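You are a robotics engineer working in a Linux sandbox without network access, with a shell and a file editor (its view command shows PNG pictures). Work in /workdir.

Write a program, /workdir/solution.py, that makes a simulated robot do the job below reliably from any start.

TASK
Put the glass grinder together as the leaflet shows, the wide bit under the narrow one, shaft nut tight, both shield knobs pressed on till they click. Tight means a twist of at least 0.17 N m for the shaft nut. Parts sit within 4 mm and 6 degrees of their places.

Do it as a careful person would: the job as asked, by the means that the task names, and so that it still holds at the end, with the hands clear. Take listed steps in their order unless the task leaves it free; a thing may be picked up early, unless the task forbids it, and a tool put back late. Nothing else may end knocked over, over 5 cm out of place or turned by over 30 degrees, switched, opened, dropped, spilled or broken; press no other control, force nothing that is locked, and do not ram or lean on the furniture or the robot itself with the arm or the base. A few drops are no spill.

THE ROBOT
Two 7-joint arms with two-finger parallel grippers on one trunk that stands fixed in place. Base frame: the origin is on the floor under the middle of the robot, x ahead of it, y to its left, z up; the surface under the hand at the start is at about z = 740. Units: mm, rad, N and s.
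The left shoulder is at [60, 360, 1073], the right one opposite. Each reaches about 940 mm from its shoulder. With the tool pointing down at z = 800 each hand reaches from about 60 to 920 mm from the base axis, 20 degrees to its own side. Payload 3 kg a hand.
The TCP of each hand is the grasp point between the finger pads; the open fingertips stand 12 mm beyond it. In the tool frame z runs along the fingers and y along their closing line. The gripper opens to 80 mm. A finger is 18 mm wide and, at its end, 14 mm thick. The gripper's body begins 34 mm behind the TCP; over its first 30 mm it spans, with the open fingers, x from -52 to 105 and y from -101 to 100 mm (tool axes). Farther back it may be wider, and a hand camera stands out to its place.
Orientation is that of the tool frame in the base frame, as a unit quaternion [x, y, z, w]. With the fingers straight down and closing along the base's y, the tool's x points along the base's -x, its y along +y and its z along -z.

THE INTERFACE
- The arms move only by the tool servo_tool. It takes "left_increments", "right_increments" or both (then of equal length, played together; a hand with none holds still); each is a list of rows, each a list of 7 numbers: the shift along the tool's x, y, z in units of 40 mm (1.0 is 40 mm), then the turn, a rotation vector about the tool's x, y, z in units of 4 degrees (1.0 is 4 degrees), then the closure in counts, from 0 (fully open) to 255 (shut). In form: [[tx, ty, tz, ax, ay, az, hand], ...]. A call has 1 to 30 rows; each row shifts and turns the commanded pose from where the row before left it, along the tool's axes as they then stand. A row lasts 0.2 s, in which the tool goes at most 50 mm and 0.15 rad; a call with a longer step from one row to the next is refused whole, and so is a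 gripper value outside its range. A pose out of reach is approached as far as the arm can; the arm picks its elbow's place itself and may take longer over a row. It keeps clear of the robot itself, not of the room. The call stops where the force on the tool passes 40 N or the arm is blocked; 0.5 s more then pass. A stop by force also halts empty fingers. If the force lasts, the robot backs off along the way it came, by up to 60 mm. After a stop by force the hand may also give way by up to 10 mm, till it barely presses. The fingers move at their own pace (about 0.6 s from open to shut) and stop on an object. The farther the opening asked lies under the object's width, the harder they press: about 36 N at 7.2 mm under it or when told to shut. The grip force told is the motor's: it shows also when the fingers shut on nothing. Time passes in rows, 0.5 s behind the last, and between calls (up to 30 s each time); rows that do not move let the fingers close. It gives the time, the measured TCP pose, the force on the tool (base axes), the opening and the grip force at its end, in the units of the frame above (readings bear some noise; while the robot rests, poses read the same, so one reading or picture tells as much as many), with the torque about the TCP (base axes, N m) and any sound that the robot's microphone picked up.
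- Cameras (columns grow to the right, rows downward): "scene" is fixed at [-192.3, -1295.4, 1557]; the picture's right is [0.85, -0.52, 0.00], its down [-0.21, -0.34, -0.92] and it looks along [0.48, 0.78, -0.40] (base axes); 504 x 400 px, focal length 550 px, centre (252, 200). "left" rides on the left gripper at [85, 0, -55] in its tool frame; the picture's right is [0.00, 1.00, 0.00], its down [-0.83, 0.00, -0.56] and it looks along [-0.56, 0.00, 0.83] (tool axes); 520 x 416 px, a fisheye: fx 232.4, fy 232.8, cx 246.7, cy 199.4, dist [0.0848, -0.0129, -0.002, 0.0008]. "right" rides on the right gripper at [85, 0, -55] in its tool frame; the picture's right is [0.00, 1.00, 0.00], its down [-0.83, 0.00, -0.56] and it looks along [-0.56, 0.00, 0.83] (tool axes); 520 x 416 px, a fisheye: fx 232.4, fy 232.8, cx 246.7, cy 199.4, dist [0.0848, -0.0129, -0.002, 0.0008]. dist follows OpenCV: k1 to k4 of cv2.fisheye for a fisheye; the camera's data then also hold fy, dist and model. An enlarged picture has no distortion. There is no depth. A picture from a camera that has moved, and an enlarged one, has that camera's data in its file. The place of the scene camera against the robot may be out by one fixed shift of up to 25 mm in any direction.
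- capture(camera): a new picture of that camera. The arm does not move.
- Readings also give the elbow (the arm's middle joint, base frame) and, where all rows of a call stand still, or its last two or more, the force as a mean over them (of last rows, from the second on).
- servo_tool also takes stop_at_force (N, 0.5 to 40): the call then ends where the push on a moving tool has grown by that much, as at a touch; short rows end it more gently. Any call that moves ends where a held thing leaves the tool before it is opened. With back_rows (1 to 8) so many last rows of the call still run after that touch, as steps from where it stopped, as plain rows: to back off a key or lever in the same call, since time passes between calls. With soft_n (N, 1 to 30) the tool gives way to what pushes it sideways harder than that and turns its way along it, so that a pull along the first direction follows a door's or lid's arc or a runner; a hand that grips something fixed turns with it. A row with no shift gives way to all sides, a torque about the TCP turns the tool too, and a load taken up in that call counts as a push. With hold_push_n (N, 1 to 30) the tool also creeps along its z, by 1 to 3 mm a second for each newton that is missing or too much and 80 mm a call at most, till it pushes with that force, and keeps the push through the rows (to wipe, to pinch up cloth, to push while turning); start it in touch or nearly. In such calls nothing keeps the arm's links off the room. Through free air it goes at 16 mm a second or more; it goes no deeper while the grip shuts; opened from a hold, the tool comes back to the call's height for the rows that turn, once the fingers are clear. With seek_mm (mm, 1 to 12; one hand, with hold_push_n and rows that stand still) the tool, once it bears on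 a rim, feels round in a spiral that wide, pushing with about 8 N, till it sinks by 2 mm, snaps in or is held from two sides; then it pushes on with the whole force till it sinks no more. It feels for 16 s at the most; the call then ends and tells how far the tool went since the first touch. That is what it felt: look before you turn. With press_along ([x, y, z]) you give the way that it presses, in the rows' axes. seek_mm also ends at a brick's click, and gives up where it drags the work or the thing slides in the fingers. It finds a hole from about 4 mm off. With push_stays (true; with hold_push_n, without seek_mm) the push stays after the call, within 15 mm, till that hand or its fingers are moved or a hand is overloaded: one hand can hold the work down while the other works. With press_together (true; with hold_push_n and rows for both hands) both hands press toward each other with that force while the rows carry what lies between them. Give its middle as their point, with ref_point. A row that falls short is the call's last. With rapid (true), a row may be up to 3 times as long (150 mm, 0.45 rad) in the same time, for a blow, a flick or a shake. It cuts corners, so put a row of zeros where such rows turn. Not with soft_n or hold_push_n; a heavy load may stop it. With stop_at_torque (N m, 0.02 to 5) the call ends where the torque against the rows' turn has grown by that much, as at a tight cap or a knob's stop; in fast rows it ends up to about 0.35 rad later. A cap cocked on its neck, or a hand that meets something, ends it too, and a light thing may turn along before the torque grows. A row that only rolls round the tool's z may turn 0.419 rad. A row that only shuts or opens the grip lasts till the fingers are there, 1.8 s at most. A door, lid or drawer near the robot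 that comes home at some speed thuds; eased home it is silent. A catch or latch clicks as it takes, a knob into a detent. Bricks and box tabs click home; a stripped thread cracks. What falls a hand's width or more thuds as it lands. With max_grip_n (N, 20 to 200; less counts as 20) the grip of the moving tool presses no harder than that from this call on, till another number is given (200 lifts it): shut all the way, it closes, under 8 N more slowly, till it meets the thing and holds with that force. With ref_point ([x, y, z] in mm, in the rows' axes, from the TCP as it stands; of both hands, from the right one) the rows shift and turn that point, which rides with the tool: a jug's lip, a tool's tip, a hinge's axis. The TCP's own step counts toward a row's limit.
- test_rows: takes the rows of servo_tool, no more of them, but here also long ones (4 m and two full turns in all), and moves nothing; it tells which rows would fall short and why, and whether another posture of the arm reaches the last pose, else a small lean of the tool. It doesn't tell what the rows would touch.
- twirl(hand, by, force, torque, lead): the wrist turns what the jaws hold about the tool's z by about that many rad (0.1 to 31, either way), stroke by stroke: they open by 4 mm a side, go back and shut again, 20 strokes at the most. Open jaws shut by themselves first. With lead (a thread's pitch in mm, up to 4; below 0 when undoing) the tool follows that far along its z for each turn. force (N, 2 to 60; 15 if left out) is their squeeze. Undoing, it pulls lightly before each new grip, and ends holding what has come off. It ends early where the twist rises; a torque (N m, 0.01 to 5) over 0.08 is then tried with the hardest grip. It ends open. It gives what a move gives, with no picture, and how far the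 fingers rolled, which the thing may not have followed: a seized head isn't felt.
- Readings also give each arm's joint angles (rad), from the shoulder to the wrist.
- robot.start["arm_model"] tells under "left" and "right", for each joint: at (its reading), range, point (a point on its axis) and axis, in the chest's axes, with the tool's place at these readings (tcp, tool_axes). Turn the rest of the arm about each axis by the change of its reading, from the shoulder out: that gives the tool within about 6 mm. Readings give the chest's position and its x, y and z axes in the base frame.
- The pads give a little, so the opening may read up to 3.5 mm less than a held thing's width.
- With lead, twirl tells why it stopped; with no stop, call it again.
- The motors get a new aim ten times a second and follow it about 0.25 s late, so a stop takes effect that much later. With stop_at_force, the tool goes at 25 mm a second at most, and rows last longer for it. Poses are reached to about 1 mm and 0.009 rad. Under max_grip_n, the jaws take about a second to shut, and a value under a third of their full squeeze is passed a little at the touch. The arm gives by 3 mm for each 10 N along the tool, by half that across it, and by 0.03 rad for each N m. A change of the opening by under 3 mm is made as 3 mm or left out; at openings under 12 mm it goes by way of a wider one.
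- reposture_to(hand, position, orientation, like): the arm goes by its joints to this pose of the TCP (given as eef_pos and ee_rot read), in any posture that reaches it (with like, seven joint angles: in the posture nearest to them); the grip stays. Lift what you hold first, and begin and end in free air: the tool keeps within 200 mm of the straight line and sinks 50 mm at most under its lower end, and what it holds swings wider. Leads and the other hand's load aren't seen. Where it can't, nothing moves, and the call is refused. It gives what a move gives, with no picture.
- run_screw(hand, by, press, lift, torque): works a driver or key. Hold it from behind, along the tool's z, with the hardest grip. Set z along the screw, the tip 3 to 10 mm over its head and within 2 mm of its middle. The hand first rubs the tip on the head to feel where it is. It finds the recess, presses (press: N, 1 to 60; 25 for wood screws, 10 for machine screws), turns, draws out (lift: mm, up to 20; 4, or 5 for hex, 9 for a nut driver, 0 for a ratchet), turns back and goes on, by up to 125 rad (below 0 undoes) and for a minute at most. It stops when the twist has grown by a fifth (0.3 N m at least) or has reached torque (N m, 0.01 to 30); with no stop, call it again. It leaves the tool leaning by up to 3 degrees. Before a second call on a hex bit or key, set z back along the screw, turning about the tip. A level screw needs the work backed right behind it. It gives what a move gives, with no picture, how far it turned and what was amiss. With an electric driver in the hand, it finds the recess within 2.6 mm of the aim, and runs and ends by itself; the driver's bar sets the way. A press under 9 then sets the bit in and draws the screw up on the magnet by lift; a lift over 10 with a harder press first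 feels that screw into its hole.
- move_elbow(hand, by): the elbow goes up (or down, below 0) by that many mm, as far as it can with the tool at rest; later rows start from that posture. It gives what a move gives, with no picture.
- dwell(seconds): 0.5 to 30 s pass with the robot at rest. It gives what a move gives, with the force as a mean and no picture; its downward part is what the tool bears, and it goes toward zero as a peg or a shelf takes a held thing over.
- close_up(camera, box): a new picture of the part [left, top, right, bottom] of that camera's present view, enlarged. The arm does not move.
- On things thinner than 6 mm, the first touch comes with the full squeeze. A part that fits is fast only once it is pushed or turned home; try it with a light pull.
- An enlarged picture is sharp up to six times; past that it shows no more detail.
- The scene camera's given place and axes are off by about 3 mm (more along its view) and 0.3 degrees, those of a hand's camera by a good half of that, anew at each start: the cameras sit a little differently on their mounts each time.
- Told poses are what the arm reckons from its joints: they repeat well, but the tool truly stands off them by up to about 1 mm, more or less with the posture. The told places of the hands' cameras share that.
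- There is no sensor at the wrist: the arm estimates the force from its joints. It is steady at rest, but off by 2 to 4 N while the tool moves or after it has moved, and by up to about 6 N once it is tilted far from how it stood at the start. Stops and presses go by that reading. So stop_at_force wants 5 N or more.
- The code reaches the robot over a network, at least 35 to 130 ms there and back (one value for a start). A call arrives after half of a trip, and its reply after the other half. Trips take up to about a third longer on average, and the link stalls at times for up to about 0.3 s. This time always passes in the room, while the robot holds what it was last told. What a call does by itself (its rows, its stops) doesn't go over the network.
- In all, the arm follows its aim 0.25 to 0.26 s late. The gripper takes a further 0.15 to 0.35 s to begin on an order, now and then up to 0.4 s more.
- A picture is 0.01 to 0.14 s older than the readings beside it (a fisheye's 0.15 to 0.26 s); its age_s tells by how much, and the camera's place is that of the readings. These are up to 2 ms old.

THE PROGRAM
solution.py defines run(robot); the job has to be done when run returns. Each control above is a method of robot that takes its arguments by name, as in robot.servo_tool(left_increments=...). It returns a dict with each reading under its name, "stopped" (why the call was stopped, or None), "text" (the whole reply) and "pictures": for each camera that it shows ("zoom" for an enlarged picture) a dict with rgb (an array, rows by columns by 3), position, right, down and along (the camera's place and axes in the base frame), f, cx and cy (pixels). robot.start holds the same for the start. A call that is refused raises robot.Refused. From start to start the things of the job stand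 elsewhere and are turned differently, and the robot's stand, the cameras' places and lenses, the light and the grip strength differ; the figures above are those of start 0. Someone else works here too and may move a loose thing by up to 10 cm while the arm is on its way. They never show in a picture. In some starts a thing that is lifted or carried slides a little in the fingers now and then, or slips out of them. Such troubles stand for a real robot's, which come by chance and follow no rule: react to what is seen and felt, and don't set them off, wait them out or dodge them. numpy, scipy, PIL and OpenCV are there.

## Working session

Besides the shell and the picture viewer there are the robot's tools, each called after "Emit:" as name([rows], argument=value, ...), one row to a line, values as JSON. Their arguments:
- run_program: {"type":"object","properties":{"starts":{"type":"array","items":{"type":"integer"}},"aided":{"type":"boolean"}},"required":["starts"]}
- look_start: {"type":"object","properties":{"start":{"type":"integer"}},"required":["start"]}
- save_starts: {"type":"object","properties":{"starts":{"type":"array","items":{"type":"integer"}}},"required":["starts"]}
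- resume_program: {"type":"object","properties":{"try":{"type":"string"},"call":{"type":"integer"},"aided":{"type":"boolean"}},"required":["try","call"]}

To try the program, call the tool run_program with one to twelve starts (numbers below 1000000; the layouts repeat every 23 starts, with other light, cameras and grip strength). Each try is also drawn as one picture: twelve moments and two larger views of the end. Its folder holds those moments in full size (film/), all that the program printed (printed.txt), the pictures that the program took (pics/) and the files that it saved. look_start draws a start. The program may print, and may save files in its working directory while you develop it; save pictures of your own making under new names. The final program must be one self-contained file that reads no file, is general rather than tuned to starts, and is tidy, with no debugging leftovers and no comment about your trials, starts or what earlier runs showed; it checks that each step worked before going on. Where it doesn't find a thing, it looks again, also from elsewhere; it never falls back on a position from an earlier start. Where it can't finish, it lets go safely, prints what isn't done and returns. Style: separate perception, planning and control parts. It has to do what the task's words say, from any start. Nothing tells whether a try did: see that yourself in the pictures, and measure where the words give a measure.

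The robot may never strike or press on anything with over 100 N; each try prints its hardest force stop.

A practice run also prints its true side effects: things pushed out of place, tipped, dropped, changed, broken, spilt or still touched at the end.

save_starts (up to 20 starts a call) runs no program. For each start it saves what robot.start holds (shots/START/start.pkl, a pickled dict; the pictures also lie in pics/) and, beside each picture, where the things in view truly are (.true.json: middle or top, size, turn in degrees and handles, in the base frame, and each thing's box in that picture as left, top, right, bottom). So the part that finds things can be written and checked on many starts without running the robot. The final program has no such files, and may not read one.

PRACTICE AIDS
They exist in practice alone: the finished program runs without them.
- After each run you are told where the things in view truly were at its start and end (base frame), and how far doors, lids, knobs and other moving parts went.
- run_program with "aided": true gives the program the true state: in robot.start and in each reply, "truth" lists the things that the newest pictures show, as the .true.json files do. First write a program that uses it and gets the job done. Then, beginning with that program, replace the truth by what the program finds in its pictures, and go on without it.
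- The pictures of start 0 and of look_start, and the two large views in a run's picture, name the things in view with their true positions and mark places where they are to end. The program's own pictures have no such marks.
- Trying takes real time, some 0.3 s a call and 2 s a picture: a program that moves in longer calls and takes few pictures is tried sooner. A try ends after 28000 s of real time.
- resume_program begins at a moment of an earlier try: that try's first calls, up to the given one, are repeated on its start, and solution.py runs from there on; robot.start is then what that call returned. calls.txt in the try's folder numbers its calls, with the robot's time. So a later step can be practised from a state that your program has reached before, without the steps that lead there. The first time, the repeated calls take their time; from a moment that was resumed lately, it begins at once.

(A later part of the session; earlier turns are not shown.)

```bash
cd /workdir && cat src/handle.py src/control.py
```

```text
from scout import *

# ======================================================================
# CONTROL: picking up, setting down and handing over
# ======================================================================

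TOUCH = 7.0
DRAGGING = 10.0
SLIDING = 28.0
STAND_OFF = 50.0
GIVE = 0.3


class Handler(Scout):
    """Takes parts up and passes them on, and checks each move by sight and by feel.

    shunned holds the grasps that have been tried lately; others are preferred to them.
    """

    def __init__(self, robot):
        super().__init__(robot)
        self.shunned = []

    def fetch(self, thing, stance):
        """Picks a thing up and lifts it clear."""
        self.take_hold(thing, stance)
        self.lift(stance.arm)

    def take_hold(self, thing, stance):
        arm, grasp, kind = stance.arm, stance.grasp, thing.kind
        own, out = inverse(thing.pose) @ stance.tool, way_out(stance.tool)
        self.shunned.append(stance.tool)
        self.go(arm, withdrawn(arm, stance.tool, out * STAND_OFF))
        arm.set_opening(stance.opening)
        self.confirm(thing, arm.views(carry(thing.pose, kind.shape.corners)))
        tool = thing.pose @ own
        arm.slide(moved(tool, out * 25))
        if arm.feel(tool, TOUCH, 4.0):
            raise Mishap(f"the fingers met something on their way to the {kind.name}")
        arm.aim(tool)
        hold = inverse(grasp.pose)
        if grasp.is_by_tips:
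            arm.feel(moved(tool, -Z * 5.5), TOUCH, 1.0)
            hold = inverse(arm.pose) @ thing.pose
        arm.grip(thing, grasp, hold)

    def confirm(self, thing, views):
        """Fits a standing thing's pose anew; it counts as lost if it is not there any more."""
        pose, score = find_near(thing.kind, thing.pose, views, self.scene.bodies(thing), patch(3, 1.2, X, Y))
        if score < DOUBTFUL or thing.kind.gap(pose, thing.pose)[0] > 4:
            self.forget(thing, may_stand=True)
            raise Mishap(f"the {thing.kind.name} is not where it was")
        thing.pose = pose

    def lift(self, arm):
        """Draws the load out of whatever it stands in."""
        space, (shape, pose) = Space(self.obstacles()), arm.load.body
        rise = next((rise for rise in (22, 35, 50, 65) if space.room(shape, moved(pose, Z * rise), 2.0) > 0), 80)
        if arm.feel(withdrawn(arm, arm.pose, Z * rise), 15.0, 5.0):
            raise Mishap(f"the {arm.load.kind.name} is caught")
        arm.slide(withdrawn(arm, arm.pose, Z * 25))
        self.check_hold(arm)

    def check_hold(self, arm, views=None):
        """Measures how the load sits in the fingers, and whether it is there at all; tells whether it has slid."""
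        arm.check_grip()
        thing, kind = arm.load, arm.load.kind
        views = views or arm.views(carry(thing.pose, kind.shape.corners))
        blockers = [*self.scene.bodies(thing), (hand_shape(round(arm.opening)), arm.pose)]
        thing.pose = find_held(kind, arm.hold, arm.pose, min(1.0, (arm.opening + GIVE) / arm.grasp.width), views, blockers)
        distance, angle = kind.gap(arm.pose @ arm.hold, thing.pose)
        arm.hold = inverse(arm.pose) @ thing.pose
        return distance > 3 or angle > 4

    def side_views(self, arm, points):
        """Pictures of some points by the faces of a hand's load, taken by the other hand if it can get there."""
        other, thing, views = self.other(arm), arm.load, []
        holder = arm_bodies(arm, arm.pose, arm.joints, arm.opening)
        _, tool = find_viewpoint([other], thing.centre, thing.kind.shape.radius, Space([*self.obstacles(), *holder, thing.body]),
                                 holder, edge_on(arm.pose, thing.centre))
        if tool is not None:
            with contextlib.suppress(Mishap):
                self.travel(other, tool)
                views = other.views(points)
            self.park(other)
        return views

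    def lower(self, arm, pose):
        """Lets the load down to a pose; tells how far above it the load met something."""
        tool = arm.bearing(pose)
        if arm.pose[2, 3] > tool[2, 3] + 14 and arm.feel(moved(tool, Z * 10), TOUCH, 4.0):
            return arm.pose[2, 3] - tool[2, 3]
        arm.feel(moved(tool, -Z * 1.5), TOUCH, 1.5)
        return arm.pose[2, 3] - tool[2, 3]

    def let_go(self, arm):
        """Opens the fingers and draws them clear."""
        arm.release()
        out = way_out(arm.pose)
        arm.slide(withdrawn(arm, arm.pose, out * STAND_OFF), 10.0)

    def set_down(self, arm, stance):
        """Puts the load on the table, and looks how it has come to rest; returns it."""
        thing, pose = arm.load, stance.part
        self.go(arm, arm.bearing(moved(pose, Z * 35)))
        self.check_hold(arm)
        arm.aim(arm.bearing(moved(pose, Z * 8)))
        self.lower(arm, pose)
        self.let_go(arm)
        return self.find_again(thing)

    def slide(self, group, way):
        """Takes a group of things by one of them, slides it along the table, and measures it anew."""
        handle, stance = plan_slide(self.arms, group, way, self.obstacles(*group), self.shunned) or (None, None)
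        if stance is None:
            raise Mishap(f"no hand can slide the {group[0].kind.name}")
        arm, poses = stance.arm, [thing.pose for thing in group]
        self.take_hold(handle, stance)
        arm.load, start = None, arm.pose
        arm.feel(moved(start, way), SLIDING, 5.0)
        for thing, pose in zip(group, poses):
            thing.pose = moved(pose, (arm.pose - start)[:3, 3] * (1, 1, 0))
        self.let_go(arm)
        (self.measure_loads if group[0].kind in LOADS else self.measure_housing)(group)

    def drag(self, thing, start, end):
        """Draws a flat thing along the table under the fingertips, and looks where it has got to."""
        arm = start.arm
        self.go(arm, withdrawn(arm, start.tool, Z * STAND_OFF))
        arm.set_opening(start.grasp.opening)
        self.confirm(thing, arm.views(carry(thing.pose, thing.kind.shape.corners)))
        arm.slide(moved(start.tool, Z * 10))
        arm.feel(moved(start.tool, -Z * (HOVER + 5)), TOUCH, 2.0)
        touch, way = arm.pose, end.tool[:3, 3] - start.tool[:3, 3]
        arm.press(DRAGGING, [touch] * 4 + straight(touch, moved(touch, way), 6.0))
        thing.pose = moved(thing.pose, (arm.pose[:3, 3] - touch[:3, 3]) * (1, 1, 0))
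        arm.servo(straight(arm.pose, moved(arm.pose, Z * STAND_OFF), 8.0))
        self.find_again(thing)

    def hand_over(self, give, take):
        """Passes the load of one hand to the other."""
        giver, taker, thing, own = give.arm, take.arm, give.arm.load, take.grasp.pose
        corners = thing.kind.shape.corners
        self.go(giver, give.tool)
        self.check_hold(giver)
        self.travel(taker, thing.pose @ own @ shift(0, 0, -65))
        try:
            taker.set_opening(take.grasp.opening + 6)
            blockers = [*self.scene.bodies(thing), (hand_shape(round(giver.opening)), giver.pose)]
            sliding = 0.02 if thing.kind.is_slim else 1.0
            trust = belief((1.5 * sliding, 1.5, 1.5 * sliding), (0.7, 0.7 * sliding, 0.7), taker.pose[:3, :3])
            pose, _ = refit(thing.kind, thing.pose, taker.views(carry(thing.pose, corners)), blockers, trust)
            taker.slide(pose @ own @ shift(0, 0, -30))
            if taker.feel(pose @ own, TOUCH, 4.0):
                raise Mishap(f"the hands met over the {thing.kind.name}")
            taker.aim(pose @ own)
            taker.grip(thing, take.grasp, inverse(own))
            giver.release()
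        finally:
            empty = giver if taker.load else taker
            empty.slide(empty.pose @ shift(0, 0, -65), 10.0)
        self.check_hold(taker)
from plan import *

# ======================================================================
# CONTROL: one arm
# ======================================================================

WIDEST = 80.1
MOST_ROWS = 30
SQUASH = 8.0


class Mishap(Exception):
    """Something did not go as planned; the step is to be tried anew."""


class Link:
    """The robot's interface, its newest readings, and how many clicks it has heard."""

    def __init__(self, robot):
        self.robot, self.readings = robot, dict(robot.start)
        self.is_settled, self.clicks = True, 0

    def call(self, name, **arguments):
        try:
            reply = getattr(self.robot, name)(**arguments)
        except self.robot.Refused as refusal:
            raise Mishap(f"{name} was refused: {refusal}")
        self.readings.update(reply)
        self.is_settled = name in ("dwell", "close_up")
        self.clicks += bool(re.search("heard:.*(click|snap)", reply["text"]))
        return reply

    def settle(self):
        if not self.is_settled:
            self.call("dwell", seconds=0.5)


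def eased(start, leg):
    """The same way from a start pose, begun and ended gently."""
    poses, rows = [start, *leg], np.arange(len(leg) + 2)
    speeds = np.minimum(np.minimum(rows + 1, len(rows) - rows), 3)
    marks = np.cumsum(speeds) / speeds.sum() * len(leg) - 1e-9
    return [between(poses[int(mark)], poses[int(mark) + 1], mark % 1) for mark in marks]


class Arm:
    """An arm with its hand and its camera.

    load is the thing it holds, hold that thing's pose in the tool's frame; on_loss is told when the load is gone.
    """

    def __init__(self, link, name, side, on_loss):
        self.link, self.name, self.side, self.on_loss = link, name, side, on_loss
        self.kinematics = Kinematics(link.readings, name)
        self.camera = Camera(link.readings["pictures"][name])
        self.closure = 0.0
        self.load = self.hold = self.grasp = None

    def reading(self, name):
        return np.array(self.link.readings[f"{self.name}_{name}"], float)

    @property
    def pose(self):
        return frame(Rotation.from_quat(self.reading("ee_rot")).as_matrix(), self.reading("eef_pos"))

    @property
    def joints(self):
        return self.reading("joint angles")

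    @property
    def opening(self):
        return float(self.reading("grip_width"))

    def bearing(self, pose):
        """The hand's pose that gives its load a pose."""
        return pose @ inverse(self.hold)

    def act(self, name, **arguments):
        reply = self.link.call(name, **arguments)
        if self.load:
            self.load.pose = self.pose @ self.hold
            if "left the tool" in str(reply["stopped"]):
                self.link.settle()
                self.check_grip()
                raise Mishap(f"the {self.load.kind.name} has slipped")
        return reply

    def servo(self, poses, **options):
        """One row to each pose."""
        rows, last = [], self.pose
        for pose in poses:
            step, last = inverse(last) @ pose, pose
            rows.append([*map(float, step[:3, 3] / 40), *map(float, np.degrees(rotvec(step[:3, :3])) / 4), self.closure])
        return self.act("servo_tool", **{f"{self.name}_increments": rows}, **options)

    def reposture(self, pose, joints):
        """Goes by the joints to a pose, in a posture like the given one."""
        self.act("reposture_to", hand=self.name, position=pose[:3, 3].tolist(), like=joints.tolist(),
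                 orientation=Rotation.from_matrix(pose[:3, :3]).as_quat().tolist())

    def unwind(self):
        """Brings an elbow that has strayed back over the shoulder; the hand stays where it is."""
        (upright,), (spare,) = self.kinematics.solve([self.pose])
        strayed, pose = self.joints, self.pose
        count = math.floor(abs(strayed[2]) / 0.3) if spare > 0.1 and abs(upright[6] - strayed[6]) < 1.9 else 0
        for joints in np.linspace(strayed, upright, count + 1)[1:]:
            with contextlib.suppress(Mishap):
                self.reposture(pose, joints)

    def swing(self, postures):
        """Goes through some postures."""
        for joints in postures:
            self.reposture(self.kinematics.forward(joints[None])[0][0], joints)

    def follow(self, legs):
        """Goes along legs of poses through free air."""
        calls, last = [[]], self.pose
        for leg in legs:
            if not leg or len(leg) == 1 and max(gap(last, leg[0])) < 0.05:
                continue
            for part in np.array_split(leg, math.ceil(len(leg) / (MOST_ROWS - 2))):
                poses, last = eased(last, part), part[-1]
                calls += [[]] if len(calls[-1]) + len(poses) > MOST_ROWS else []
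                calls[-1] += poses
        for poses in filter(None, calls):
            stopped = self.servo(poses)["stopped"]
            if not stopped and 6 < gap(self.pose, poses[-1])[0] < 30:
                stopped = self.servo(straight(self.pose, poses[-1], 10.0))["stopped"]
            distance, angle = gap(self.pose, poses[-1])
            if stopped or distance > 12 or angle > 5:
                raise Mishap(f"the {self.name} arm did not get through: {stopped or 'out of reach'}")

    def slide(self, target, step=20.0):
        self.follow([straight(self.pose, target, step)])

    def aim(self, target):
        """Goes to a pose close by, and works off what the joints' friction leaves."""
        self.slide(target, 8.0)
        for _ in range(3):
            self.link.settle()
            distance, angle = gap(self.pose, target)
            if distance < 0.45 and angle < 0.35:
                break
            self.servo([between(self.pose, target, 0.6)])

    def feel(self, target, force, step):
        """Goes straight to a target in rows of step mm unless something resists; tells whether it did."""
        poses = straight(self.pose, target, step, 2.0)
        for first in range(0, len(poses), MOST_ROWS):
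            if self.servo(poses[first:first + MOST_ROWS], stop_at_force=force)["stopped"]:
                return True
        return False

    def press(self, force, poses, **options):
        """Pushes straight down with a force while it goes through some poses."""
        self.servo(poses, hold_push_n=force, press_along=(-self.pose[2, :3]).tolist(), **options)

    def set_opening(self, opening):
        self.closure = float(np.clip(255 * (1 - opening / WIDEST), 0, 255))
        if self.servo([self.pose])["stopped"]:
            self.servo([self.pose])

    def grip(self, thing, grasp, hold):
        """Shuts the fingers on a thing, which then has the given pose in the tool's frame."""
        self.set_opening(max(grasp.width - thing.kind.squeeze, 0))
        self.load, self.grasp, self.hold = thing, grasp, hold
        self.check_grip()

    def check_grip(self):
        """Makes sure by feel that the load is in the fingers; a slack grip on a soft one is tightened first."""
        thing = self.load
        if thing.kind.is_soft and self.reading("finger_force") < 1.0 and self.opening > self.grasp.width - SQUASH + 3.5:
            self.set_opening(self.opening - 3.2)
        if self.reading("finger_force") < 1.0 or not -SQUASH < self.opening - self.grasp.width < 2.0 or self.opening < 0.4:
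            self.release()
            self.on_loss(thing)
            raise Mishap(f"the {thing.kind.name} is not in the fingers")

    def release(self):
        self.load = None
        self.set_opening(self.grasp.opening)

    def picture(self, box):
        self.link.settle()
        picture = self.link.call("close_up", camera=self.name, box=box)["pictures"]["zoom"]
        return View(picture, self.reading("eef_pos"), self.opening, self.camera)

    def calibrate(self):
        """Finds the camera's true place on the tool from pictures of the pads."""
        shifts = []
        for opening in (70, 50, 30):
            self.set_opening(opening)
            shifts.append(camera_shift(self.views(carry(self.pose, pads_shapes(opening)[0].corners))[0]))
        self.camera.mount = moved(self.camera.mount, np.median(shifts, axis=0))
        self.set_opening(60)

    def views(self, points):
        """Enlarged pictures that show some points."""
        self.link.settle()
        return [self.picture(box) for box in self.camera.boxes(self.pose, points)]
```

```bash
cd /workdir && cat src/plan.py
```

```text
from space import *

# ======================================================================
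# PLANNING: grasps, and routes from where a part lies to its seat
# ======================================================================

PAD = np.array([(x, 0, z) for x in np.arange(-8.5, 9) for z in np.arange(-5.5, 12)])
PAD_WEIGHTS = np.clip((9 - np.maximum(abs(PAD[:, 0]), abs(PAD[:, 2] - 3))) / 2.5, 0, 1)
LEAST_ROOM = 1.2
HOVER = 4.0


@dataclass(eq=False)
class Grasp:
    """A pose of the hand in a part's frame."""
    kind: Kind
    pose: np.ndarray
    pinch: Pinch
    cost: float = 0.0
    is_by_tips: bool = False

    @property
    def width(self):
        return self.pinch.width

    @property
    def opening(self):
        return min(max(round(self.width + self.pinch.bulge) + 9, 13), 80)

    def fits(self):
        """Does the hand, shut and open, touch the part with its pads alone?"""
        return all(clearance(hand_shape(opening), self.pose, self.kind.shape, SAME, 2.0) >= LEAST_ROOM
                   for opening in (round(self.width) + 4, self.opening))


@dataclass
class Stance:
    """An arm that holds a part somewhere, and how wide its fingers part there."""
    arm: object
    grasp: Grasp
    tool: np.ndarray
    cost: float
    opening: int

    @property
    def part(self):
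        return self.tool @ inverse(self.grasp.pose)


@dataclass
class Route:
    """A pick, and what follows it: the part is placed, set down to rest, given to the other hand or dragged."""
    cost: float
    pick: Stance
    place: Stance = None
    rest: Stance = None
    give: Stance = None
    take: Stance = None
    drag: Stance = None


def way_out(tool):
    """The way along which open fingers come to a standing part and leave it: as steep as their pads allow."""
    closing = tool[:3, 1]
    return unit(Z - closing * closing[2]) if abs(closing[2]) < 0.7 else -tool[:3, 2]


def pinch_grasps(kind, pinch):
    """The grasps on one pair of faces, priced by how much of the pads bears and how far off centre."""
    half, is_round = np.maximum(pinch.half, 0.5), pinch.half[0] == 0
    reaches, most_ticks = half + (5.5 if is_round else 4, 6), 6 if kind.can_be_set_down else 8
    ticks = [np.linspace(-reach, reach, 2 * min(math.ceil(reach / 1.5), most_ticks) + 1) for reach in reaches]
    places = np.array([(u, 0, v) for u, v in itertools.product(*ticks)])
    centre = carry(inverse(pinch.pose), kind.shape.centre)
    rows = []
    for angle in range(0, 360, 15):
        tool = turn(Y, angle) @ shift(0, 0, -3)
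        touch = (places[:, None] + carry(tool, PAD))[..., ::2]
        weights = np.clip(half + 0.5 - abs(touch), 0, 1).prod(2) * PAD_WEIGHTS
        bearing = weights.sum(1)
        middles = (touch * weights[..., None]).sum(1) / (bearing[:, None] + 1e-9)
        rows += [(moved(tool, place), *row) for place, *row in zip(places, bearing, middles - centre[::2])]
    most = max(bearing for _, bearing, _ in rows)
    for tool, bearing, lever in rows:
        if bearing > 0.3 * most:
            aside = abs(tool[0, 3] + 3 * tool[0, 2]) / 8 if is_round else 0
            cost = pinch.cost + 3 * (1 - bearing / most) ** 2 + (lever[0] / 55) ** 2 + abs(lever[1]) / 150 + aside
            yield Grasp(kind, pinch.pose @ tool, pinch, cost)
            yield Grasp(kind, pinch.pose @ tool @ ROUND_ABOUT, pinch, cost)


def tip_grasps(kind, pinch):
    """The grasps on a flat plate's edges: the fingertips are level with its top, and feel their way on from there."""
    for along, lean in itertools.product(np.linspace(-0.8, 0.8, 7) * pinch.half[1], range(-45, 46, 15)):
        tool = turn(Y, 90 + lean)
        tip = max(carry(tool, [(9 * side, 0, 12) for side in SIDES]), key=lambda corner: corner[0])
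        tool = pinch.pose @ moved(tool, (-pinch.half[0], 0, along) - tip * (1, 1, lean != 0))
        for roll in (SAME, ROUND_ABOUT):
            yield Grasp(kind, tool @ roll, pinch, 2.5 + abs(lean) / 30 + (along / 55) ** 2, True)


@functools.lru_cache(None)
def grasps_of(kind, lies_flat=False):
    """All grasps of a part that differ by more than its symmetries, the cheapest first."""
    found = {}
    for pinch in kind.pinches:
        for grasp in itertools.chain(pinch_grasps(kind, pinch), tip_grasps(kind, pinch) if lies_flat and pinch.is_thin else ()):
            twins = np.round((kind.symmetries @ grasp.pose)[:, :3].reshape(-1, 12) * 10 + 0.013).astype(int)
            found.setdefault(tuple(twins[np.lexsort(twins.T)[0]]), grasp)
    return sorted(found.values(), key=lambda grasp: grasp.cost)


class Station:
    """The ways in which an arm can hold a part that stands in one of some poses, worked out as needed.

    poses_for(pinch) gives those poses, and by how many degrees each is askew to how the part truly lies.
    """

    def __init__(self, arm, space, poses_for, grasps, among=True, least=LEAST_ROOM, shunned=(), part=None):
        self.arm, self.space, self.grasps, self.least, self.part = arm, space, grasps, least, part
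        self.poses_for, self.costs, self.known = functools.lru_cache(None)(poses_for), {}, {}
        self.bounds, among = np.full(len(grasps), np.inf), np.broadcast_to(among, len(grasps))
        for pinch in {grasp.pinch for grasp in grasps}:
            numbers = np.flatnonzero(among & [grasp.pinch is pinch for grasp in grasps])
            poses, skews = self.poses_for(pinch)
            for batch in np.array_split(numbers, len(numbers) * len(poses) // 30000 + 1) if len(numbers) else ():
                tools = poses[None] @ np.array([grasps[k].pose for k in batch])[:, None]
                costs = self._price(tools, hand_shape(grasps[batch[0]].opening), shunned) + (skews / 14) ** 2
                self.bounds[batch] = costs.min(1)
                self.costs.update((k, row.astype(np.float32)) for k, row in zip(batch, costs) if row.min() < np.inf)

    def _price(self, tools, hand, shunned):
        lowest = (tools[..., 2, :3] @ hand.corners.T).min(-1) + tools[..., 2, 3]
        costs = np.where(lowest > TABLE + self.least, reach_cost(self.arm, tools), np.inf)
        near = np.isfinite(costs)
        if near.sum() > 200:
            costs[near] += np.where(self.space.is_under(hand, tools[near]), 0, np.inf)
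        for tool in shunned:
            alike = (tools[..., :3, :3] * tool[:3, :3]).sum((2, 3)) > 2.85
            costs += 2.0 * (alike & (np.linalg.norm(tools[..., :3, 3] - tool[:3, 3], axis=2) < 15))
        return costs

    def best(self, k):
        """The cheapest stance for the k-th grasp, or None."""
        if k not in self.known:
            self.known[k] = self._work_out(k) if self.grasps[k].fits else None
        return self.known[k]

    def _work_out(self, k):
        grasp, (poses, skews), best = self.grasps[k], self.poses_for(self.grasps[k].pinch), None
        near = np.argsort(self.costs[k])[:min(16, np.isfinite(self.costs[k]).sum())]
        openings = np.minimum(grasp.opening + np.round(0.45 * skews).astype(int), 80)
        stances = [Stance(self.arm, grasp, poses[s] @ grasp.pose, self.costs[k][s], openings[s]) for s in near]
        if len(stances) < 5:
            stances = [each for each in stances if self.space.room(hand_shape(each.opening), each.tool, 2.0) >= self.least]
        if not stances:
            return None
        postures, spare = self.arm.kinematics.solve([stance.tool for stance in stances])
        costs = [stance.cost for stance in stances] + joint_cost(spare) + 0.1 * abs(postures[:, 6] - self.arm.joints[6])
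        for s in np.argsort(costs):
            if costs[s] < (best.cost - 0.1 if best else np.inf) and self.space.link_room(self.arm, postures[s]) > 5:
                stances[s].cost = float(costs[s] + self._squeeze(stances[s]))
                best = stances[s] if stances[s].cost < (best.cost if best else np.inf) else best
        return best

    def _squeeze(self, stance):
        """A price for how narrowly the hand gets to a stance and shuts there; infinite if it does not."""
        grasp, tool, hand, least = stance.grasp, stance.tool, hand_shape(stance.opening), self.least
        room = self.space.room(hand, tool, 7.0, least)
        if room < least or self.part and clearance(hand, tool, *self.part, 3.0) < 2.0:
            return np.inf
        above = 14.0
        for rise in (50, 30, 12):
            above = above if above < least else self.space.room(hand, withdrawn(self.arm, tool, way_out(tool) * rise), above, least)
        if above < least or self.space.room(hand_shape(round(grasp.width) - 3 * grasp.kind.is_soft), tool, 1.0) < least - 1.2:
            return np.inf
        return (1 - room / 7) ** 2 + 2 * (1 - above / 14) ** 2


def exactly(poses):
    """For a station: the same poses whatever the pinch, and none of them askew."""
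    return lambda pinch: (poses, np.zeros(len(poses)))


def roughly(thing):
    """For a station: the poses into which the closing fingers can swing or tip a thing."""
    def poses_for(pinch):
        angles = (0, -8, 8, -16, 16, -26, 26)
        pairs = itertools.product(angles[:1] if pinch.is_thin else angles, angles)
        pairs = [pair for pair in pairs if length(pair) < (28 if thing.kind.can_be_set_down else 17)]
        true = thing.pose @ thing.kind.symmetries
        poses = true[:, None] @ np.array([pinch.about(turn(X, a) @ turn(Z, b)) for a, b in pairs])
        tips = abs((poses - true[:, None])[..., 2, :3] @ pinch.pose[:3, 1])
        return poses[tips < 0.3], np.tile([length(pair) for pair in pairs], (len(true), 1))[tips < 0.3]
    return poses_for


def dropping(kind, lie, spot):
    """For a station: the poses at a spot out of which a thing, let go, settles between the fingers in a given way."""
    def poses_for(pinch):
        poses, skews = [], []
        for twin in kind.symmetries[::len(kind.symmetries) // len(kind.twins) // 2 if kind.is_round else 1]:
            level = carry(lie @ twin, kind.shape.corners) @ np.array([np.cross(Z, (lie @ twin @ pinch.pose)[:3, 1]), Z]).T
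            steady = math.degrees(math.atan2(*np.ptp(level, axis=0))) / 2
            for tilt, yaw in itertools.product((0, -steady / 2, steady / 2, -steady, steady), range(0, 360, 20)):
                poses.append(kind.resting(turn(Z, yaw) @ lie @ twin @ pinch.about(turn(Y, tilt)), *spot))
                skews.append(16 * abs(tilt) / (steady + 1e-9))
        return np.array(poses), np.array(skews)
    return poses_for


class Held:
    """Stands in for a station where the part is in a hand already."""

    def __init__(self, arm):
        self.arm, self.bounds = arm, np.zeros(1)
        self.grasps = [Grasp(arm.load.kind, inverse(arm.hold), arm.grasp.pinch)]
        self.grasps[0].fits = True

    def best(self, k):
        return Stance(self.arm, self.grasps[k], self.arm.pose, 0.0, self.grasps[k].opening)


def best_carry(start, end, limit=np.inf):
    """The cheapest grasp that serves at two stations: its cost and both stances, or None."""
    own = np.array([grasp.cost for grasp in start.grasps])
    bounds, best, found = own + start.bounds + end.bounds, None, 0
    for k in np.argsort(bounds):
        if bounds[k] >= limit or found == 25:
            break
        place = end.best(k)
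        pick = place and own[k] + place.cost + start.bounds[k] < limit and start.best(k)
        if pick:
            found += 1
            if own[k] + pick.cost + place.cost < limit:
                limit = own[k] + pick.cost + place.cost
                best = (limit, pick, place)
    return best


def best_pick(station, limit=np.inf):
    """The cheapest stance at a station, or None."""
    found = best_carry(station, station, 2 * limit)
    return found and found[1]


def spread_out(station):
    """A station's cheapest stances, one for each turn and neighbourhood of the grasp."""
    chosen, costs = {}, [grasp.cost for grasp in station.grasps] + station.bounds
    for k in np.argsort(costs)[:np.isfinite(costs).sum()]:
        pose = station.grasps[k].pose
        key = (*np.round(pose[:3, :3].ravel(), 2), *np.round((pose[:3, 3] + 3 * pose[:3, 2]) / 11))
        if len(chosen) < 250 and key not in chosen and station.best(k):
            chosen[key] = station.best(k)
    return list(chosen.values())


def find_meeting(giver, taker, giving, taking, space):
    """Where two hands can both hold a part, given their grasps: the cost and the part's pose, or None."""
    wrists = [carry(grasp.pose, (0, 0, -200)) for grasp in (giving, taking)]
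    middle = (giving.pose[:3, 3] + taking.pose[:3, 3]) / 2
    across = unit(wrists[0] - wrists[1]) * giver.side
    ahead = unit(np.cross(across, np.cross(middle - sum(wrists) / 2, across)))
    own = inverse(frame(np.stack([np.cross(across, ahead), across, ahead], 1), middle))
    parts = np.array([shift(x, 0, z) @ turn(Z, yaw) @ turn(Y, 180 - pitch) @ own for (x, z), yaw, pitch
                      in itertools.product(((500, 980), (600, 1060)), (0, -25, 25), (-15, 10, 35, 60))])
    costs, postures = np.zeros(len(parts)), []
    for arm, grasp in ((giver, giving), (taker, taking)):
        joints, spare = arm.kinematics.solve(parts @ grasp.pose)
        costs += joint_cost(spare - 0.1) + 0.2 * reach_cost(arm, parts @ grasp.pose)
        postures.append(joints)
    for k in np.argsort(costs)[:np.isfinite(costs).sum()]:
        hands = [(hand_shape(grasp.opening), parts[k] @ grasp.pose) for grasp in (giving, taking)]
        other = Space(arm_bodies(giver, hands[0][1], postures[0][k], giving.opening))
        if (all(space.room(*body, 30) >= 30 for body in (*hands, (giving.kind.shape, parts[k])))
                and other.link_room(taker, postures[1][k]) > 25):
            return costs[k], parts[k]
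    return None


def hands_are_apart(giving, taking):
    """Can one hand come to a part, and the other leave it, along their fingers?"""
    return all(clearance(hand_shape(giving.opening), giving.pose @ shift(0, 0, -a),
                         hand_shape(taking.opening), taking.pose @ shift(0, 0, -b), 9.0) > 8.0
               for a, b in ((0, 0), (0, 25), (25, 0), (0, 60), (60, 0)))


def best_handover(start, end, space):
    """The cheapest route on which one hand picks a part and the other takes it from there, or None."""
    picks = spread_out(start)
    places = picks and spread_out(end)
    if not places:
        return None
    twins = start.grasps[0].kind.symmetries
    giving = np.array([stance.grasp.pose for stance in picks])[:, None, None]
    taking = (twins[None] @ np.array([stance.grasp.pose for stance in places])[:, None])[None]
    own = [np.array([stance.grasp.cost + stance.cost for stance in stances]) for stances in (picks, places)]
    apart = [np.linalg.norm((giving @ (0, 0, depth, 1) - taking @ (0, 0, depth, 1)), axis=-1) for depth in (3, -50, -200)]
    costs = own[0][:, None, None] + own[1][:, None] + 2 * np.maximum(0, 1 - apart[2] / 330)
    costs = np.where((apart[0] > 27) & (apart[1] > 75) & (apart[2] > 250), costs, np.inf)
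    for flat_index in np.argsort(costs, axis=None)[:min(6000, np.isfinite(costs).sum())]:
        i, j, s = np.unravel_index(flat_index, costs.shape)
        first, second = picks[i].grasp, replace(places[j].grasp, pose=taking[0, j, s])
        meeting = hands_are_apart(first, second) and find_meeting(start.arm, end.arm, first, second, space)
        if meeting:
            give, take = (Stance(arm, grasp, meeting[1] @ grasp.pose, 0.0, grasp.opening)
                          for arm, grasp in ((start.arm, first), (end.arm, second)))
            return Route(costs[i, j, s] + meeting[0] + 2.0, picks[i], give=give, take=take)
    return None


def find_free_spot(arms, space):
    """A bare place on the table that both hands reach."""
    spots = np.array([(x, y, TABLE + 8) for x in range(380, 720, 15) for y in range(-220, 221, 15)], float)
    space = space.above_table()
    room = np.min([space.distance(spots + Z * rise, 160.0) - rise / 3 for rise in (0, 60, 120)], axis=0)
    far = np.max([np.linalg.norm(spots[:, :2] - arm.kinematics.shoulder[:2], axis=1) for arm in arms], axis=0)
    return spots[np.argmax(np.minimum(room, 110) - np.maximum(far - 700, 0) - far / 20)] - Z * 8


def seat_station(arm, space, step, seat, grasps, among=True, least=LEAST_ROOM):
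    if step.screwed:
        among = among & np.array([abs(grasp.pose[2, 2]) > 0.995 and length(grasp.pose[:2, 3]) < 2 for grasp in grasps])
    return Station(arm, space, exactly(seat @ step.kind.symmetries), grasps, among, least)


def plan_regrip(arms, step, seat, space):
    """The stance in which a hand can hold a part all the way down to its seat, or None."""
    for least, arm in itertools.product((LEAST_ROOM, 0.0), arms):
        stance = best_pick(seat_station(arm, space, step, seat, grasps_of(step.kind), least=least))
        if stance:
            return stance
    return None


def touches_of(thing):
    """Poses in which the parted fingertips hover over a flat thing, priced by how far off its middle."""
    lie = thing.kind.lie_of(thing.pose)
    low, high = np.sort(carry(lie, np.array(thing.kind.shape.boxes[0])), axis=0)
    pinch, touches = Pinch(SAME, 16, (0, 0)), []
    places = itertools.product(*np.linspace(low + 12, high - 12, 5).T[:2], [high[2] + HOVER])
    for place, yaw, lean in itertools.product(places, range(0, 360, 15), (0, -20, -35, -46)):
        tool = tool_pose(place, yaw, lean) @ shift(9, 0, -12)
        tips = carry(tool, [(-9, 24 * side, 12) for side in SIDES])[:, :2]
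        if (tips > low[:2]).all() and (tips < high[:2]).all():
            touches.append(Grasp(thing.kind, inverse(lie) @ tool, pinch, length((place - (low + high) / 2)[:2]) / 60))
    return touches


def best_drag(arms, thing, space, goal):
    """The cheapest route on which a hand's fingertips draw a flat thing toward a goal, or None."""
    home, shape, touches = unit((goal - thing.centre) * (1, 1, 0)), thing.kind.shape, touches_of(thing)
    space = space.above_table()
    least, ends = min(8.0, space.room(shape, thing.pose, 8.0) - 1), []
    for swing in range(-80, 81, 10):
        poses = (moved(thing.pose, carry(turn(Z, swing), home) * far) for far in range(10, 151, 10))
        ends += list(itertools.takewhile(lambda pose: space.room(shape, pose, 8.0) >= least, poses))[2:]
    starts = [Station(arm, space, exactly(thing.pose[None]), touches) for arm in arms]
    for end in sorted(ends, key=lambda pose: length(carry(pose, shape.centre) - goal))[:60:4]:
        found = [found for start in starts if (found := best_carry(
            start, Station(start.arm, space, exactly(end[None]), touches, start.bounds < np.inf)))]
        for cost, first, last in sorted(found, key=lambda found: found[0]):
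            if space.lets_pass(hand_shape(first.opening), straight(first.tool, last.tool, 15.0), LEAST_ROOM):
                return Route(cost + 20, first, drag=last)
    return None


def best_rest(start, thing, space, spot, limit):
    """The cheapest route that sets a thing down at a spot, more upright than it was or else nearer; or None."""
    kind, best = thing.kind, None
    tilt = min(angle_between((thing.pose @ twin)[:3, 2], Z) for twin in kind.twins)
    most = tilt - 20 if length((thing.centre - spot)[:2]) < 60 else tilt + 20 if kind.can_be_set_down else np.inf
    for lie in kind.lies if kind.can_be_set_down else kind.lies[1:2]:
        its_tilt = min(angle_between((lie @ twin)[:3, 2], Z) for twin in kind.twins)
        detour = 2.0 + its_tilt / 15
        if (its_tilt < most or start.arm.load) and detour + start.bounds.min() < limit:
            end = Station(start.arm, space, dropping(kind, lie, spot), start.grasps, start.bounds < np.inf)
            found = best_carry(start, end, limit - detour)
            if found:
                limit = found[0] + detour
                best = Route(limit, found[1], rest=found[2])
    return best


def best_route(arms, starts, thing, step, seat, space, spot):
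    """The cheapest route from some stations to a thing's seat or toward it, or None; without a step, to the spot."""
    kind, best = thing.kind, Route(np.inf, None)
    is_held = starts[0].arm.load is thing
    for start in starts if step else ():
        end = seat_station(start.arm, space, step, seat, start.grasps, start.bounds < np.inf, -0.5 if is_held else LEAST_ROOM)
        found = best_carry(start, end, best.cost)
        best = Route(found[0], found[1], place=found[2]) if found else best
    best.cost *= 1 + kind.is_soft
    for start in starts if best.cost >= (np.inf if is_held else 6.0) else ():
        if kind.can_be_set_down:
            best = best_rest(start, thing, space, spot, best.cost) or best
        elif step and (is_held or not kind.bears or thing.pose[2, 2] < 0):
            route = best_handover(start, seat_station(arms[start.arm is arms[0]], space, step, seat, grasps_of(kind)), space)
            best = route if route and route.cost < best.cost else best
    for start in starts if not best.pick and kind in (FENCE, POST, NARROW_GUARD) else ():
        best = best_rest(start, thing, space, spot, best.cost) or best
    return best if best.pick else None


def standing(arms, thing, space, shunned=()):
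    """Each arm's station for a thing just as it stands."""
    return [Station(arm, space, exactly(thing.pose @ thing.kind.symmetries), grasps_of(thing.kind, thing.is_flat_guard), shunned=shunned)
            for arm in arms]


def askew(arm, thing, space, among=True, shunned=()):
    """The station for a thing that the fingers may swing or tip a little as they shut."""
    return Station(arm, space, roughly(thing), grasps_of(thing.kind, thing.is_flat_guard), among, shunned=shunned, part=thing.body)


def plan_route(arms, thing, step, seat, space, spot, shunned):
    """How to bring a thing, held or not, to its seat or nearer to it; None if no hand can do that."""
    held = [Held(arm) for arm in arms if arm.load is thing]
    route = best_route(arms, held or standing(arms, thing, space, shunned), thing, step, seat, space, spot)
    if held or route and route.pick.cost < 4:
        return route
    if thing.kind.bears:
        shoulder = min((arm.kinematics.shoulder for arm in arms), key=lambda shoulder: length(shoulder - thing.centre))
        return route or best_drag(arms, thing, space, shoulder)
    starts = [askew(arm, thing, space, shunned=shunned) for arm in arms]
    route = best_route(arms, starts, thing, step, seat, space, spot) or route
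    if not route and thing.kind is NARROW_GUARD and thing.is_flat_guard:
        return best_drag(arms, thing, space, spot)
    return route


def displaced(things, way):
    return [(thing.kind.shape, moved(thing.pose, way)) for thing in things]


def plan_slide(arms, group, way, bodies, shunned=()):
    """By which of its things, and in what stance, a hand can take a group and slide it some way; or None."""
    for handle in (thing for thing in group if thing.kind in HANDLES[group[0].kind]):
        if handle.kind.wobble > 1 and abs(unit(way) @ handle.pose[:3, 1]) < 0.97:
            continue
        rest = [thing for thing in group if thing is not handle]
        starts, ends = (standing(arms, Thing(handle.kind, moved(handle.pose, offset)), Space(bodies + displaced(rest, offset)), shunned)
                        for offset in (0 * way, way))
        found = [found for pair in zip(starts, ends) if (found := best_carry(*pair))]
        for _, stance, _ in sorted(found, key=lambda found: found[0]):
            if Space(bodies).lets_pass(hand_shape(stance.opening), straight(stance.tool, moved(stance.tool, way), 15.0), 3.0):
                return handle, stance
    return None


def free_slides(group, direction, small, firm):
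    """The ways in one direction by which a group can be slid, each with the small things that it would run into."""
    least, in_the_way = min(firm.room(*member.body, 6.0) for member in group) - 1, set()
    for far in range(15, 226, 15):
        there = Space(displaced(group, direction * far))
        if min(firm.room(*body, 6.0) for body in there.bodies) < least:
            break
        in_the_way |= {other for other in small if other not in group and there.room(*other.body, 3.0) < 3}
        if far >= 30:
            yield direction * far, list(in_the_way)


def plan_room(arms, thing, groups, scene):
    """The least slide of a neighbouring group after which a hand can pick a thing, or None.

    It returns the group, the way, and the small things that have to be taken out of that way first.
    """
    small, options = [other for other in scene.things if other.kind.can_be_set_down and other is not thing], []
    unhindered = [askew(arm, thing, Space(scene.fixtures)) for arm in arms]
    likely = [station.bounds + [grasp.cost for grasp in station.grasps] < 6 for station in unhindered]

    def helps(group, way, in_the_way):
        space = Space(scene.fixtures + scene.bodies(thing, *group, *in_the_way) + displaced(group, way - 12 * unit(way)))
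        return any(best_pick(askew(arm, thing, space, among), 7.5) for arm, among in zip(arms, likely))

    for group in groups:
        if clearance(*thing.body, *group[0].body, 150.0) < 150 and helps(group, -1000 * Z, small):
            firm = Space(scene.fixtures + scene.bodies(*small, *group)).above_table()
            for direction in carry(turn(Z, heading(group[0].pose[:3, 0]) - 9), ring(20)):
                slides = list(free_slides(group, direction, small, firm))
                options += [(group, *slide) for slide in slides] if slides and helps(group, *slides[-1]) else []
    for group, way, in_the_way in sorted(options, key=lambda option: length(option[1]) + 80 * len(option[2])):
        if helps(group, way, in_the_way) and plan_slide(arms, group, way, scene.fixtures + scene.bodies(*group, *in_the_way)):
            return group, way, in_the_way
    return None
```

```bash
cd /workdir && cat src/scout.py; cat dev/d2.py dev/sub.py dev/lg.sh dev/res.sh dev/mk.sh
```

```text
from control import *

# ======================================================================
# CONTROL: getting about, and looking for things
# ======================================================================

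OVERVIEW_HEIGHT = 1085.0
OVERVIEW_BOX = [115, 5, 379, 269]
# Places and yaws from which the hands see the whole table between them, in the order of a tour.
OVERVIEWS = {"right": [(465, -330, 0), (465, -100, 0), (625, 20, 0), (625, -210, 0), (765, -330, 0), (750, -100, 0),
                       (750, -100, 180), (765, -330, 180), (600, -400, 90)],
             "left": [(465, 380, 0), (465, 130, 0), (625, 250, 0), (640, 520, 50), (720, 520, 10), (765, 380, 0),
                      (750, 130, 0), (750, 130, -180), (765, 380, -180)]}
LOOSE_KINDS = [TRAY, GRID, GRID, SHIELD, FENCE, SEAL, FILLER, SPONGE, WIDE_BIT, NARROW_BIT, NUT, KNOB, KNOB]


class Scout:
    """Moves the hands among the things, and keeps track of where these are."""

    def __init__(self, robot):
        self.link = Link(robot)
        self.arms = [Arm(self.link, "left", 1, self.forget), Arm(self.link, "right", -1, self.forget)]
        self.scene, self.lost, self.ghosts = Scene(), {}, {}

    def other(self, arm):
        return self.arms[arm is self.arms[0]]

    def obstacles(self, *left_out):
        held = [arm.load for arm in self.arms]
        return self.scene.fixtures + self.scene.bodies(*left_out, *held) + list(self.ghosts.values())

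    def travel(self, arm, target, *left_out):
        other = self.other(arm)
        bodies = self.obstacles(*left_out) + arm_bodies(other, other.pose, other.joints, other.opening)
        space = Space(bodies + ([other.load.body] if other.load else []))
        if arm.kinematics.solve([target])[1][0] < 0:
            raise Mishap(f"the {arm.name} arm does not reach there")
        path = find_path(arm, target, space)
        if path is None:
            arm.swing(find_swing(arm, space))
            path = find_path(arm, target, space)
        if path is None:
            raise Mishap(f"the {arm.name} arm finds no way")
        over, down = path
        arm.follow(over)
        if sum(map(len, over)) > 3:
            arm.unwind()
        arm.follow([down])

    def park(self, arm):
        if gap(arm.pose, parking_pose(arm))[0] > 20:
            self.travel(arm, parking_pose(arm))

    def go(self, arm, target, *left_out):
        """Takes a hand to a pose, with the other one out of the way."""
        self.park(self.other(arm))
        self.travel(arm, target, *left_out)

    def overview(self, near=None, within=np.inf, swing=0):
        """Wide pictures of the table, or of its part around a point."""
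        views = []
        for arm in self.arms[::-1]:
            for x, y, yaw in OVERVIEWS[arm.name]:
                if near is None or length(near[:2] - (x, y) - 40 * turn(Z, yaw)[:2, 0]) < within:
                    with contextlib.suppress(Mishap):
                        self.go(arm, tool_pose((x, y, OVERVIEW_HEIGHT), yaw - swing * arm.side))
                        views.append(arm.picture(OVERVIEW_BOX))
        return views

    def look_at(self, centre, radius, count, *left_out, earlier=()):
        """Close pictures of a ball from so many other sides than the earlier eyes, taken by empty hands."""
        views, eyes, stands = [], list(earlier), 0
        arms = [arm for arm in self.arms if not arm.load]
        while stands < count and len(eyes) < len(earlier) + count + 2:
            arm, tool = find_viewpoint(arms, centre, radius, Space(self.obstacles()), self.scene.bodies(*left_out), eyes)
            if arm is None:
                break
            eyes.append(carry(tool, arm.camera.mount[:3, 3]))
            with contextlib.suppress(Mishap):
                self.go(arm, tool)
                views += arm.views(centre + ring(8) * radius)
                stands += 1
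        if not views:
            raise Mishap("no hand can get a look there")
        return views

    def examine(self, kind, centre, within):
        """Looks closely for a thing within some distance of a point; returns it, and how well the pictures agree."""
        radius = 1.15 * kind.shape.radius + within
        views = self.look_at(centre, radius, 2)
        pose, score = find_resting(self.scene, kind, centre, within, views)
        if UNLIKELY < score and (score < SURE or within > 30):
            centre, eyes = carry(pose, kind.shape.centre), [view.eye for view in views]
            views += self.look_at(centre, 1.15 * kind.shape.radius + 10, 1 + (within > 30), earlier=eyes)
            pose, score = find_resting(self.scene, kind, centre, 10, views[-3:])
        return Thing(kind, pose), score

    def find(self, kind, views, floors):
        """A thing that wide pictures hint at and close ones bear out, or None."""
        rise = min(np.ptp(kind.shape.bounds, axis=0)) * (0.2 if kind.bears else 0.5)
        best, best_score = None, LIKELY
        for pose, _ in itertools.islice(find_candidates(self.scene, kind, views, rise, floors, self.lost.get(kind)), 4):
            with contextlib.suppress(Mishap):
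                thing, score = self.examine(kind, carry(pose, kind.shape.centre), 10)
                if score > best_score:
                    best, best_score = thing, score
            if best_score > SURE:
                break
        return best

    def find_fixture(self, kind, views, rise):
        """The pose of one of the large things that the others stand around or in."""
        pose, score = next(find_candidates(self.scene, kind, views, rise), (None, 0.0))
        if score < 0.2:
            raise Mishap(f"the {kind.name} is not to be seen")
        return pose

    def find_holder(self, holder, colour, rise, views):
        """Adds a holder to the scene, and what stands in it; returns them all."""
        pose = levelled(self.find_fixture(loaded(holder, colour), views, rise), TABLE)
        return [self.scene.add(holder, pose)] + [self.scene.add(kind, pose @ shift(*at)) for kind, at in LOADS[holder]]

    def measure_housing(self, members):
        """Fits the housing to close pictures, along with the parts that ride on it; it may have been pushed aside."""
        housing, *riders = members
        for _ in range(3):
            views, blockers = self.look_at(housing.centre, 150, 3, *members), self.scene.bodies(housing)
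            pose, _ = max((find_level(HOUSING, housing.pose @ way, 12, 9, views, blockers)
                           for way in ([SAME] if riders else [SAME, ROUND_ABOUT])), key=lambda found: found[1])
            if refit_group(self.scene, members, views, pose, LEVEL) > DOUBTFUL:
                return
            pose, _ = find_level(HOUSING, housing.pose, 110, 45, views, self.scene.bodies(*members))
            refit_group(self.scene, members, views, pose, LEVEL)
        raise Mishap("the housing is not to be made out")

    def measure_loads(self, members):
        """Fits a holder to close pictures, and then each of the things that stand in it."""
        holder, *loads = members
        views = self.look_at(holder.centre + 30 * Z, 0.8 * holder.kind.shape.radius + 25, 3, *members)
        pose, _ = find_level(loaded(holder.kind, "wood"), holder.pose, 8, 4.5, views, self.scene.bodies(*members))
        refit_group(self.scene, members, views, pose, LEVEL)
        for thing in loads:
            offsets = patch(8, 1.2, thing.pose[:3, 0]) if thing.kind.wobble > 1 else patch(1.2, 1.2, X, Y)
            thing.pose, _ = find_near(thing.kind, thing.pose, views, self.scene.bodies(thing), offsets)

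    def forget(self, thing, may_stand=False):
        """Takes a thing that no hand holds off the scene; if it may yet stand where it was, the hands keep clear of there."""
        if thing in self.scene.things and all(arm.load is not thing for arm in self.arms):
            self.scene.things.remove(thing)
            self.lost[thing.kind] = thing.centre
            if may_stand:
                self.ghosts[thing.kind] = thing.body

    def recall(self, thing):
        """Puts a thing that was missing back on the scene."""
        self.scene.things.append(thing)
        self.lost.pop(thing.kind, None)
        self.ghosts.pop(thing.kind, None)
        return thing

    def sightings(self, kind):
        """Looks for a missing thing where it was last, around there, all over the table, and then from other sides."""
        near = self.lost.get(kind)
        if near is not None:
            near[2] = min(near[2], self.scene.floors(near[None])[0] + kind.shape.radius)
            for within in (22, 110):
                with contextlib.suppress(Mishap):
                    thing, score = self.examine(kind, near, within)
                    yield thing if score > SURE - 0.1 else None
        for within, swing in ((230, 0), (np.inf, 0), (np.inf, 70))[near is None:]:
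            views = self.overview(near, within, swing)
            yield views and self.find(kind, views, [thing for thing in self.scene.things if thing.kind.bears])

    def look_for(self, kind):
        thing = next(filter(None, self.sightings(kind)), None)
        if thing is None:
            raise Mishap(f"the {kind.name} is nowhere to be seen")
        for other in [other for other in self.scene.things if other.kind.can_be_set_down]:
            if clearance(*thing.body, *other.body, 1.0) < -2.5:
                self.forget(other)
        return self.recall(thing)

    def find_again(self, thing):
        """Measures anew a thing that has been let go."""
        self.forget(thing, may_stand=True)
        return self.look_for(thing.kind)

    def survey(self):
        """Finds the cameras' true places on the hands, the table's bounds and the whole kit."""
        for arm in self.arms:
            arm.calibrate()
        scene = self.scene = Scene()
        views = self.overview()
        for arm in self.arms:
            arm.camera.balance([view for view in views if view.camera is arm.camera])
        find_walls(scene, views)
        pose, score = find_leaflet(scene, views)
        if score > 0.2:
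            scene.fixtures.append(leaflet_stand(scene.add(LEAFLET, pose)))
        housing = scene.add(HOUSING, self.find_fixture(HOUSING, views, DECK))
        board, rack = (self.find_holder(*holder, views) for holder in ((BOARD, "wood", 14), (RACK, "yellow", 50)))
        self.measure_housing([housing])
        self.measure_loads(board)
        self.measure_loads(rack)
        for kind in LOOSE_KINDS:
            scene.things += filter(None, [self.find(kind, views, board[:1] if kind.shape.radius < 60 else ())])
        return True
from data import *
from scout import *
import parts
KN={k.name:k for k in vars(parts).values() if isinstance(k,Kind)}
_c={}
def cam(run,h):
    if (run,h) not in _c:
        st=pickle.load(open('/workdir/shots/0/start.pkl','rb'));_c[run,h]=Camera(st['pictures'][h])
    return _c[run,h]
def load(run,n,shared=True):
    d=pickle.load(open(f'/workdir/runs/{run}/v{n:03d}.pkl','rb'));p=dict(d['pic']);p['rgb']=cv2.imdecode(p['rgb'],1)
    c=cam(run,d['hand']);c.mount=d['mount'].copy();c.gain=d['gain']
    v=View(p,d['pos'],d['opening'],c);v.n=n;v.d=d;v.side=d['hand']
    v.things=[Thing(KN[k],T) for k,T in d['things']];v.truth=d['truth']
    v.held=[(KN[k],T) for h,k,T in d['hold'] if h==d['hand']]
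    return v
def scene_of(v):
    sc=Scene();sc.things=list(v.things);return sc
def show(run,ns,cols=3,size=520,marks=True):
    ims=[]
    for n in ns:
        v=load(run,n)
        held=[k for k,T in v.held]
        b=[t.body for t in v.things]+[(k.shape,v.tool@T) for k,T in v.held]
        im=overlay(v,[],1)
        if marks:
            im=cv2.resize((255*(v.rgb[:,:,::-1]/255.)**.75).astype(np.uint8),None,fx=1,fy=1)
            for i,(shape,pose) in enumerate(b):
                if carry(inverse(v.pose),carry(pose,shape.centre))[2]<20: continue
                P,o,w,c,sh=v.outline(shape,pose,[v.hand]+b[:i]+b[i+1:],500)
                for (a,bb) in (v.project(P)+0.5): cv2.circle(im,(int(a),int(bb)),0,(0,255,0),-1)
            im=np.ascontiguousarray(im[::-1,::-1])
        cv2.putText(im,str(n),(4,18),0,0.6,(255,255,255),2);ims.append(im)
    montage(ims,cols,size)
if __name__=='__main__':
    show(sys.argv[1],[int(a) for a in sys.argv[4:]],int(sys.argv[2]),abs(int(sys.argv[3])),int(sys.argv[3])>0)
def sub(f,a,b,c=1):
    f='/workdir/'+f
    s=open(f).read(); assert a in s,(f,a); open(f,'w').write(s.replace(a,b,c))
def cut(f,a,b,new):
    "replace from the start of a up to the start of b (b=None: end)"
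    f='/workdir/'+f
    s=open(f).read(); i=s.index(a); j=len(s) if b is None else s.index(b,i+1); open(f,'w').write(s[:i]+new+s[j:])
#!/bin/sh
# lg.sh run from-pattern [to-pattern]
sed -n "/${2:-survey done}/,${3:+/$3/}${3:-\$}p" /workdir/runs/$1/log.txt 2>/dev/null >/tmp/lg.txt || true
if [ -n "$3" ]; then sed -n "/$2/,/$3/p" /workdir/runs/$1/log.txt > /tmp/lg.txt; fi
grep -v '   grip' /tmp/lg.txt | sed 's/stops so far: [0-9]*, the hardest at [0-9]* N|*//' | grep -Ev "servo_tool (left|right) \{('stop_at_force': [0-9.]*)?\} .* w [0-9.]* [0-9.]* *$" | sed "s/'press_along': \[[^]]*\]//; s/servo_tool//; s/tr(yaw [^)]*)//; s/; the commanded pose.*//; s/the force on the tool changed by as much as was asked/force/; s/stopped in row \([0-9]*\) ([a-z]* hand)/stop \1/; s/the [a-z]* tool went since the first touch/went/; s/it sank and bears again, or is held from two sides/sank/; s/{'stop_at_force': \([0-9.]*\)}/f\1/; s/'hold_push_n'/push/; s/ 0\.[01]s$//; s/   */ /g; s/\[ /[/g" | cut -c1-${W:-250}
#!/bin/sh
# usage: res.sh run stateprefix  -> builds solution.py that resumes there, prints call number
cd /workdir/dev
f=$(basename $(ls ../runs/$1/state$2_*.pkl | head -1))
sed "s|^RESUME=None|RESUME=('/workdir/runs/$1','$f')|" ${3:-e5.py} > /tmp/e_res.py
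./mk.sh log.py /tmp/e_res.py; echo $f
#!/bin/sh
# usage: mk.sh extra dev files
cd /workdir/dev
M=""
for m in geom parts vision survey kin space plan control scout handle job; do [ -f ../src/$m.py ] && M="$M ../src/$m.py"; done
python3 build.py $M "$@" && python3 -c "import ast;ast.parse(open('/workdir/solution.py').read())" && wc -l /workdir/solution.py
```

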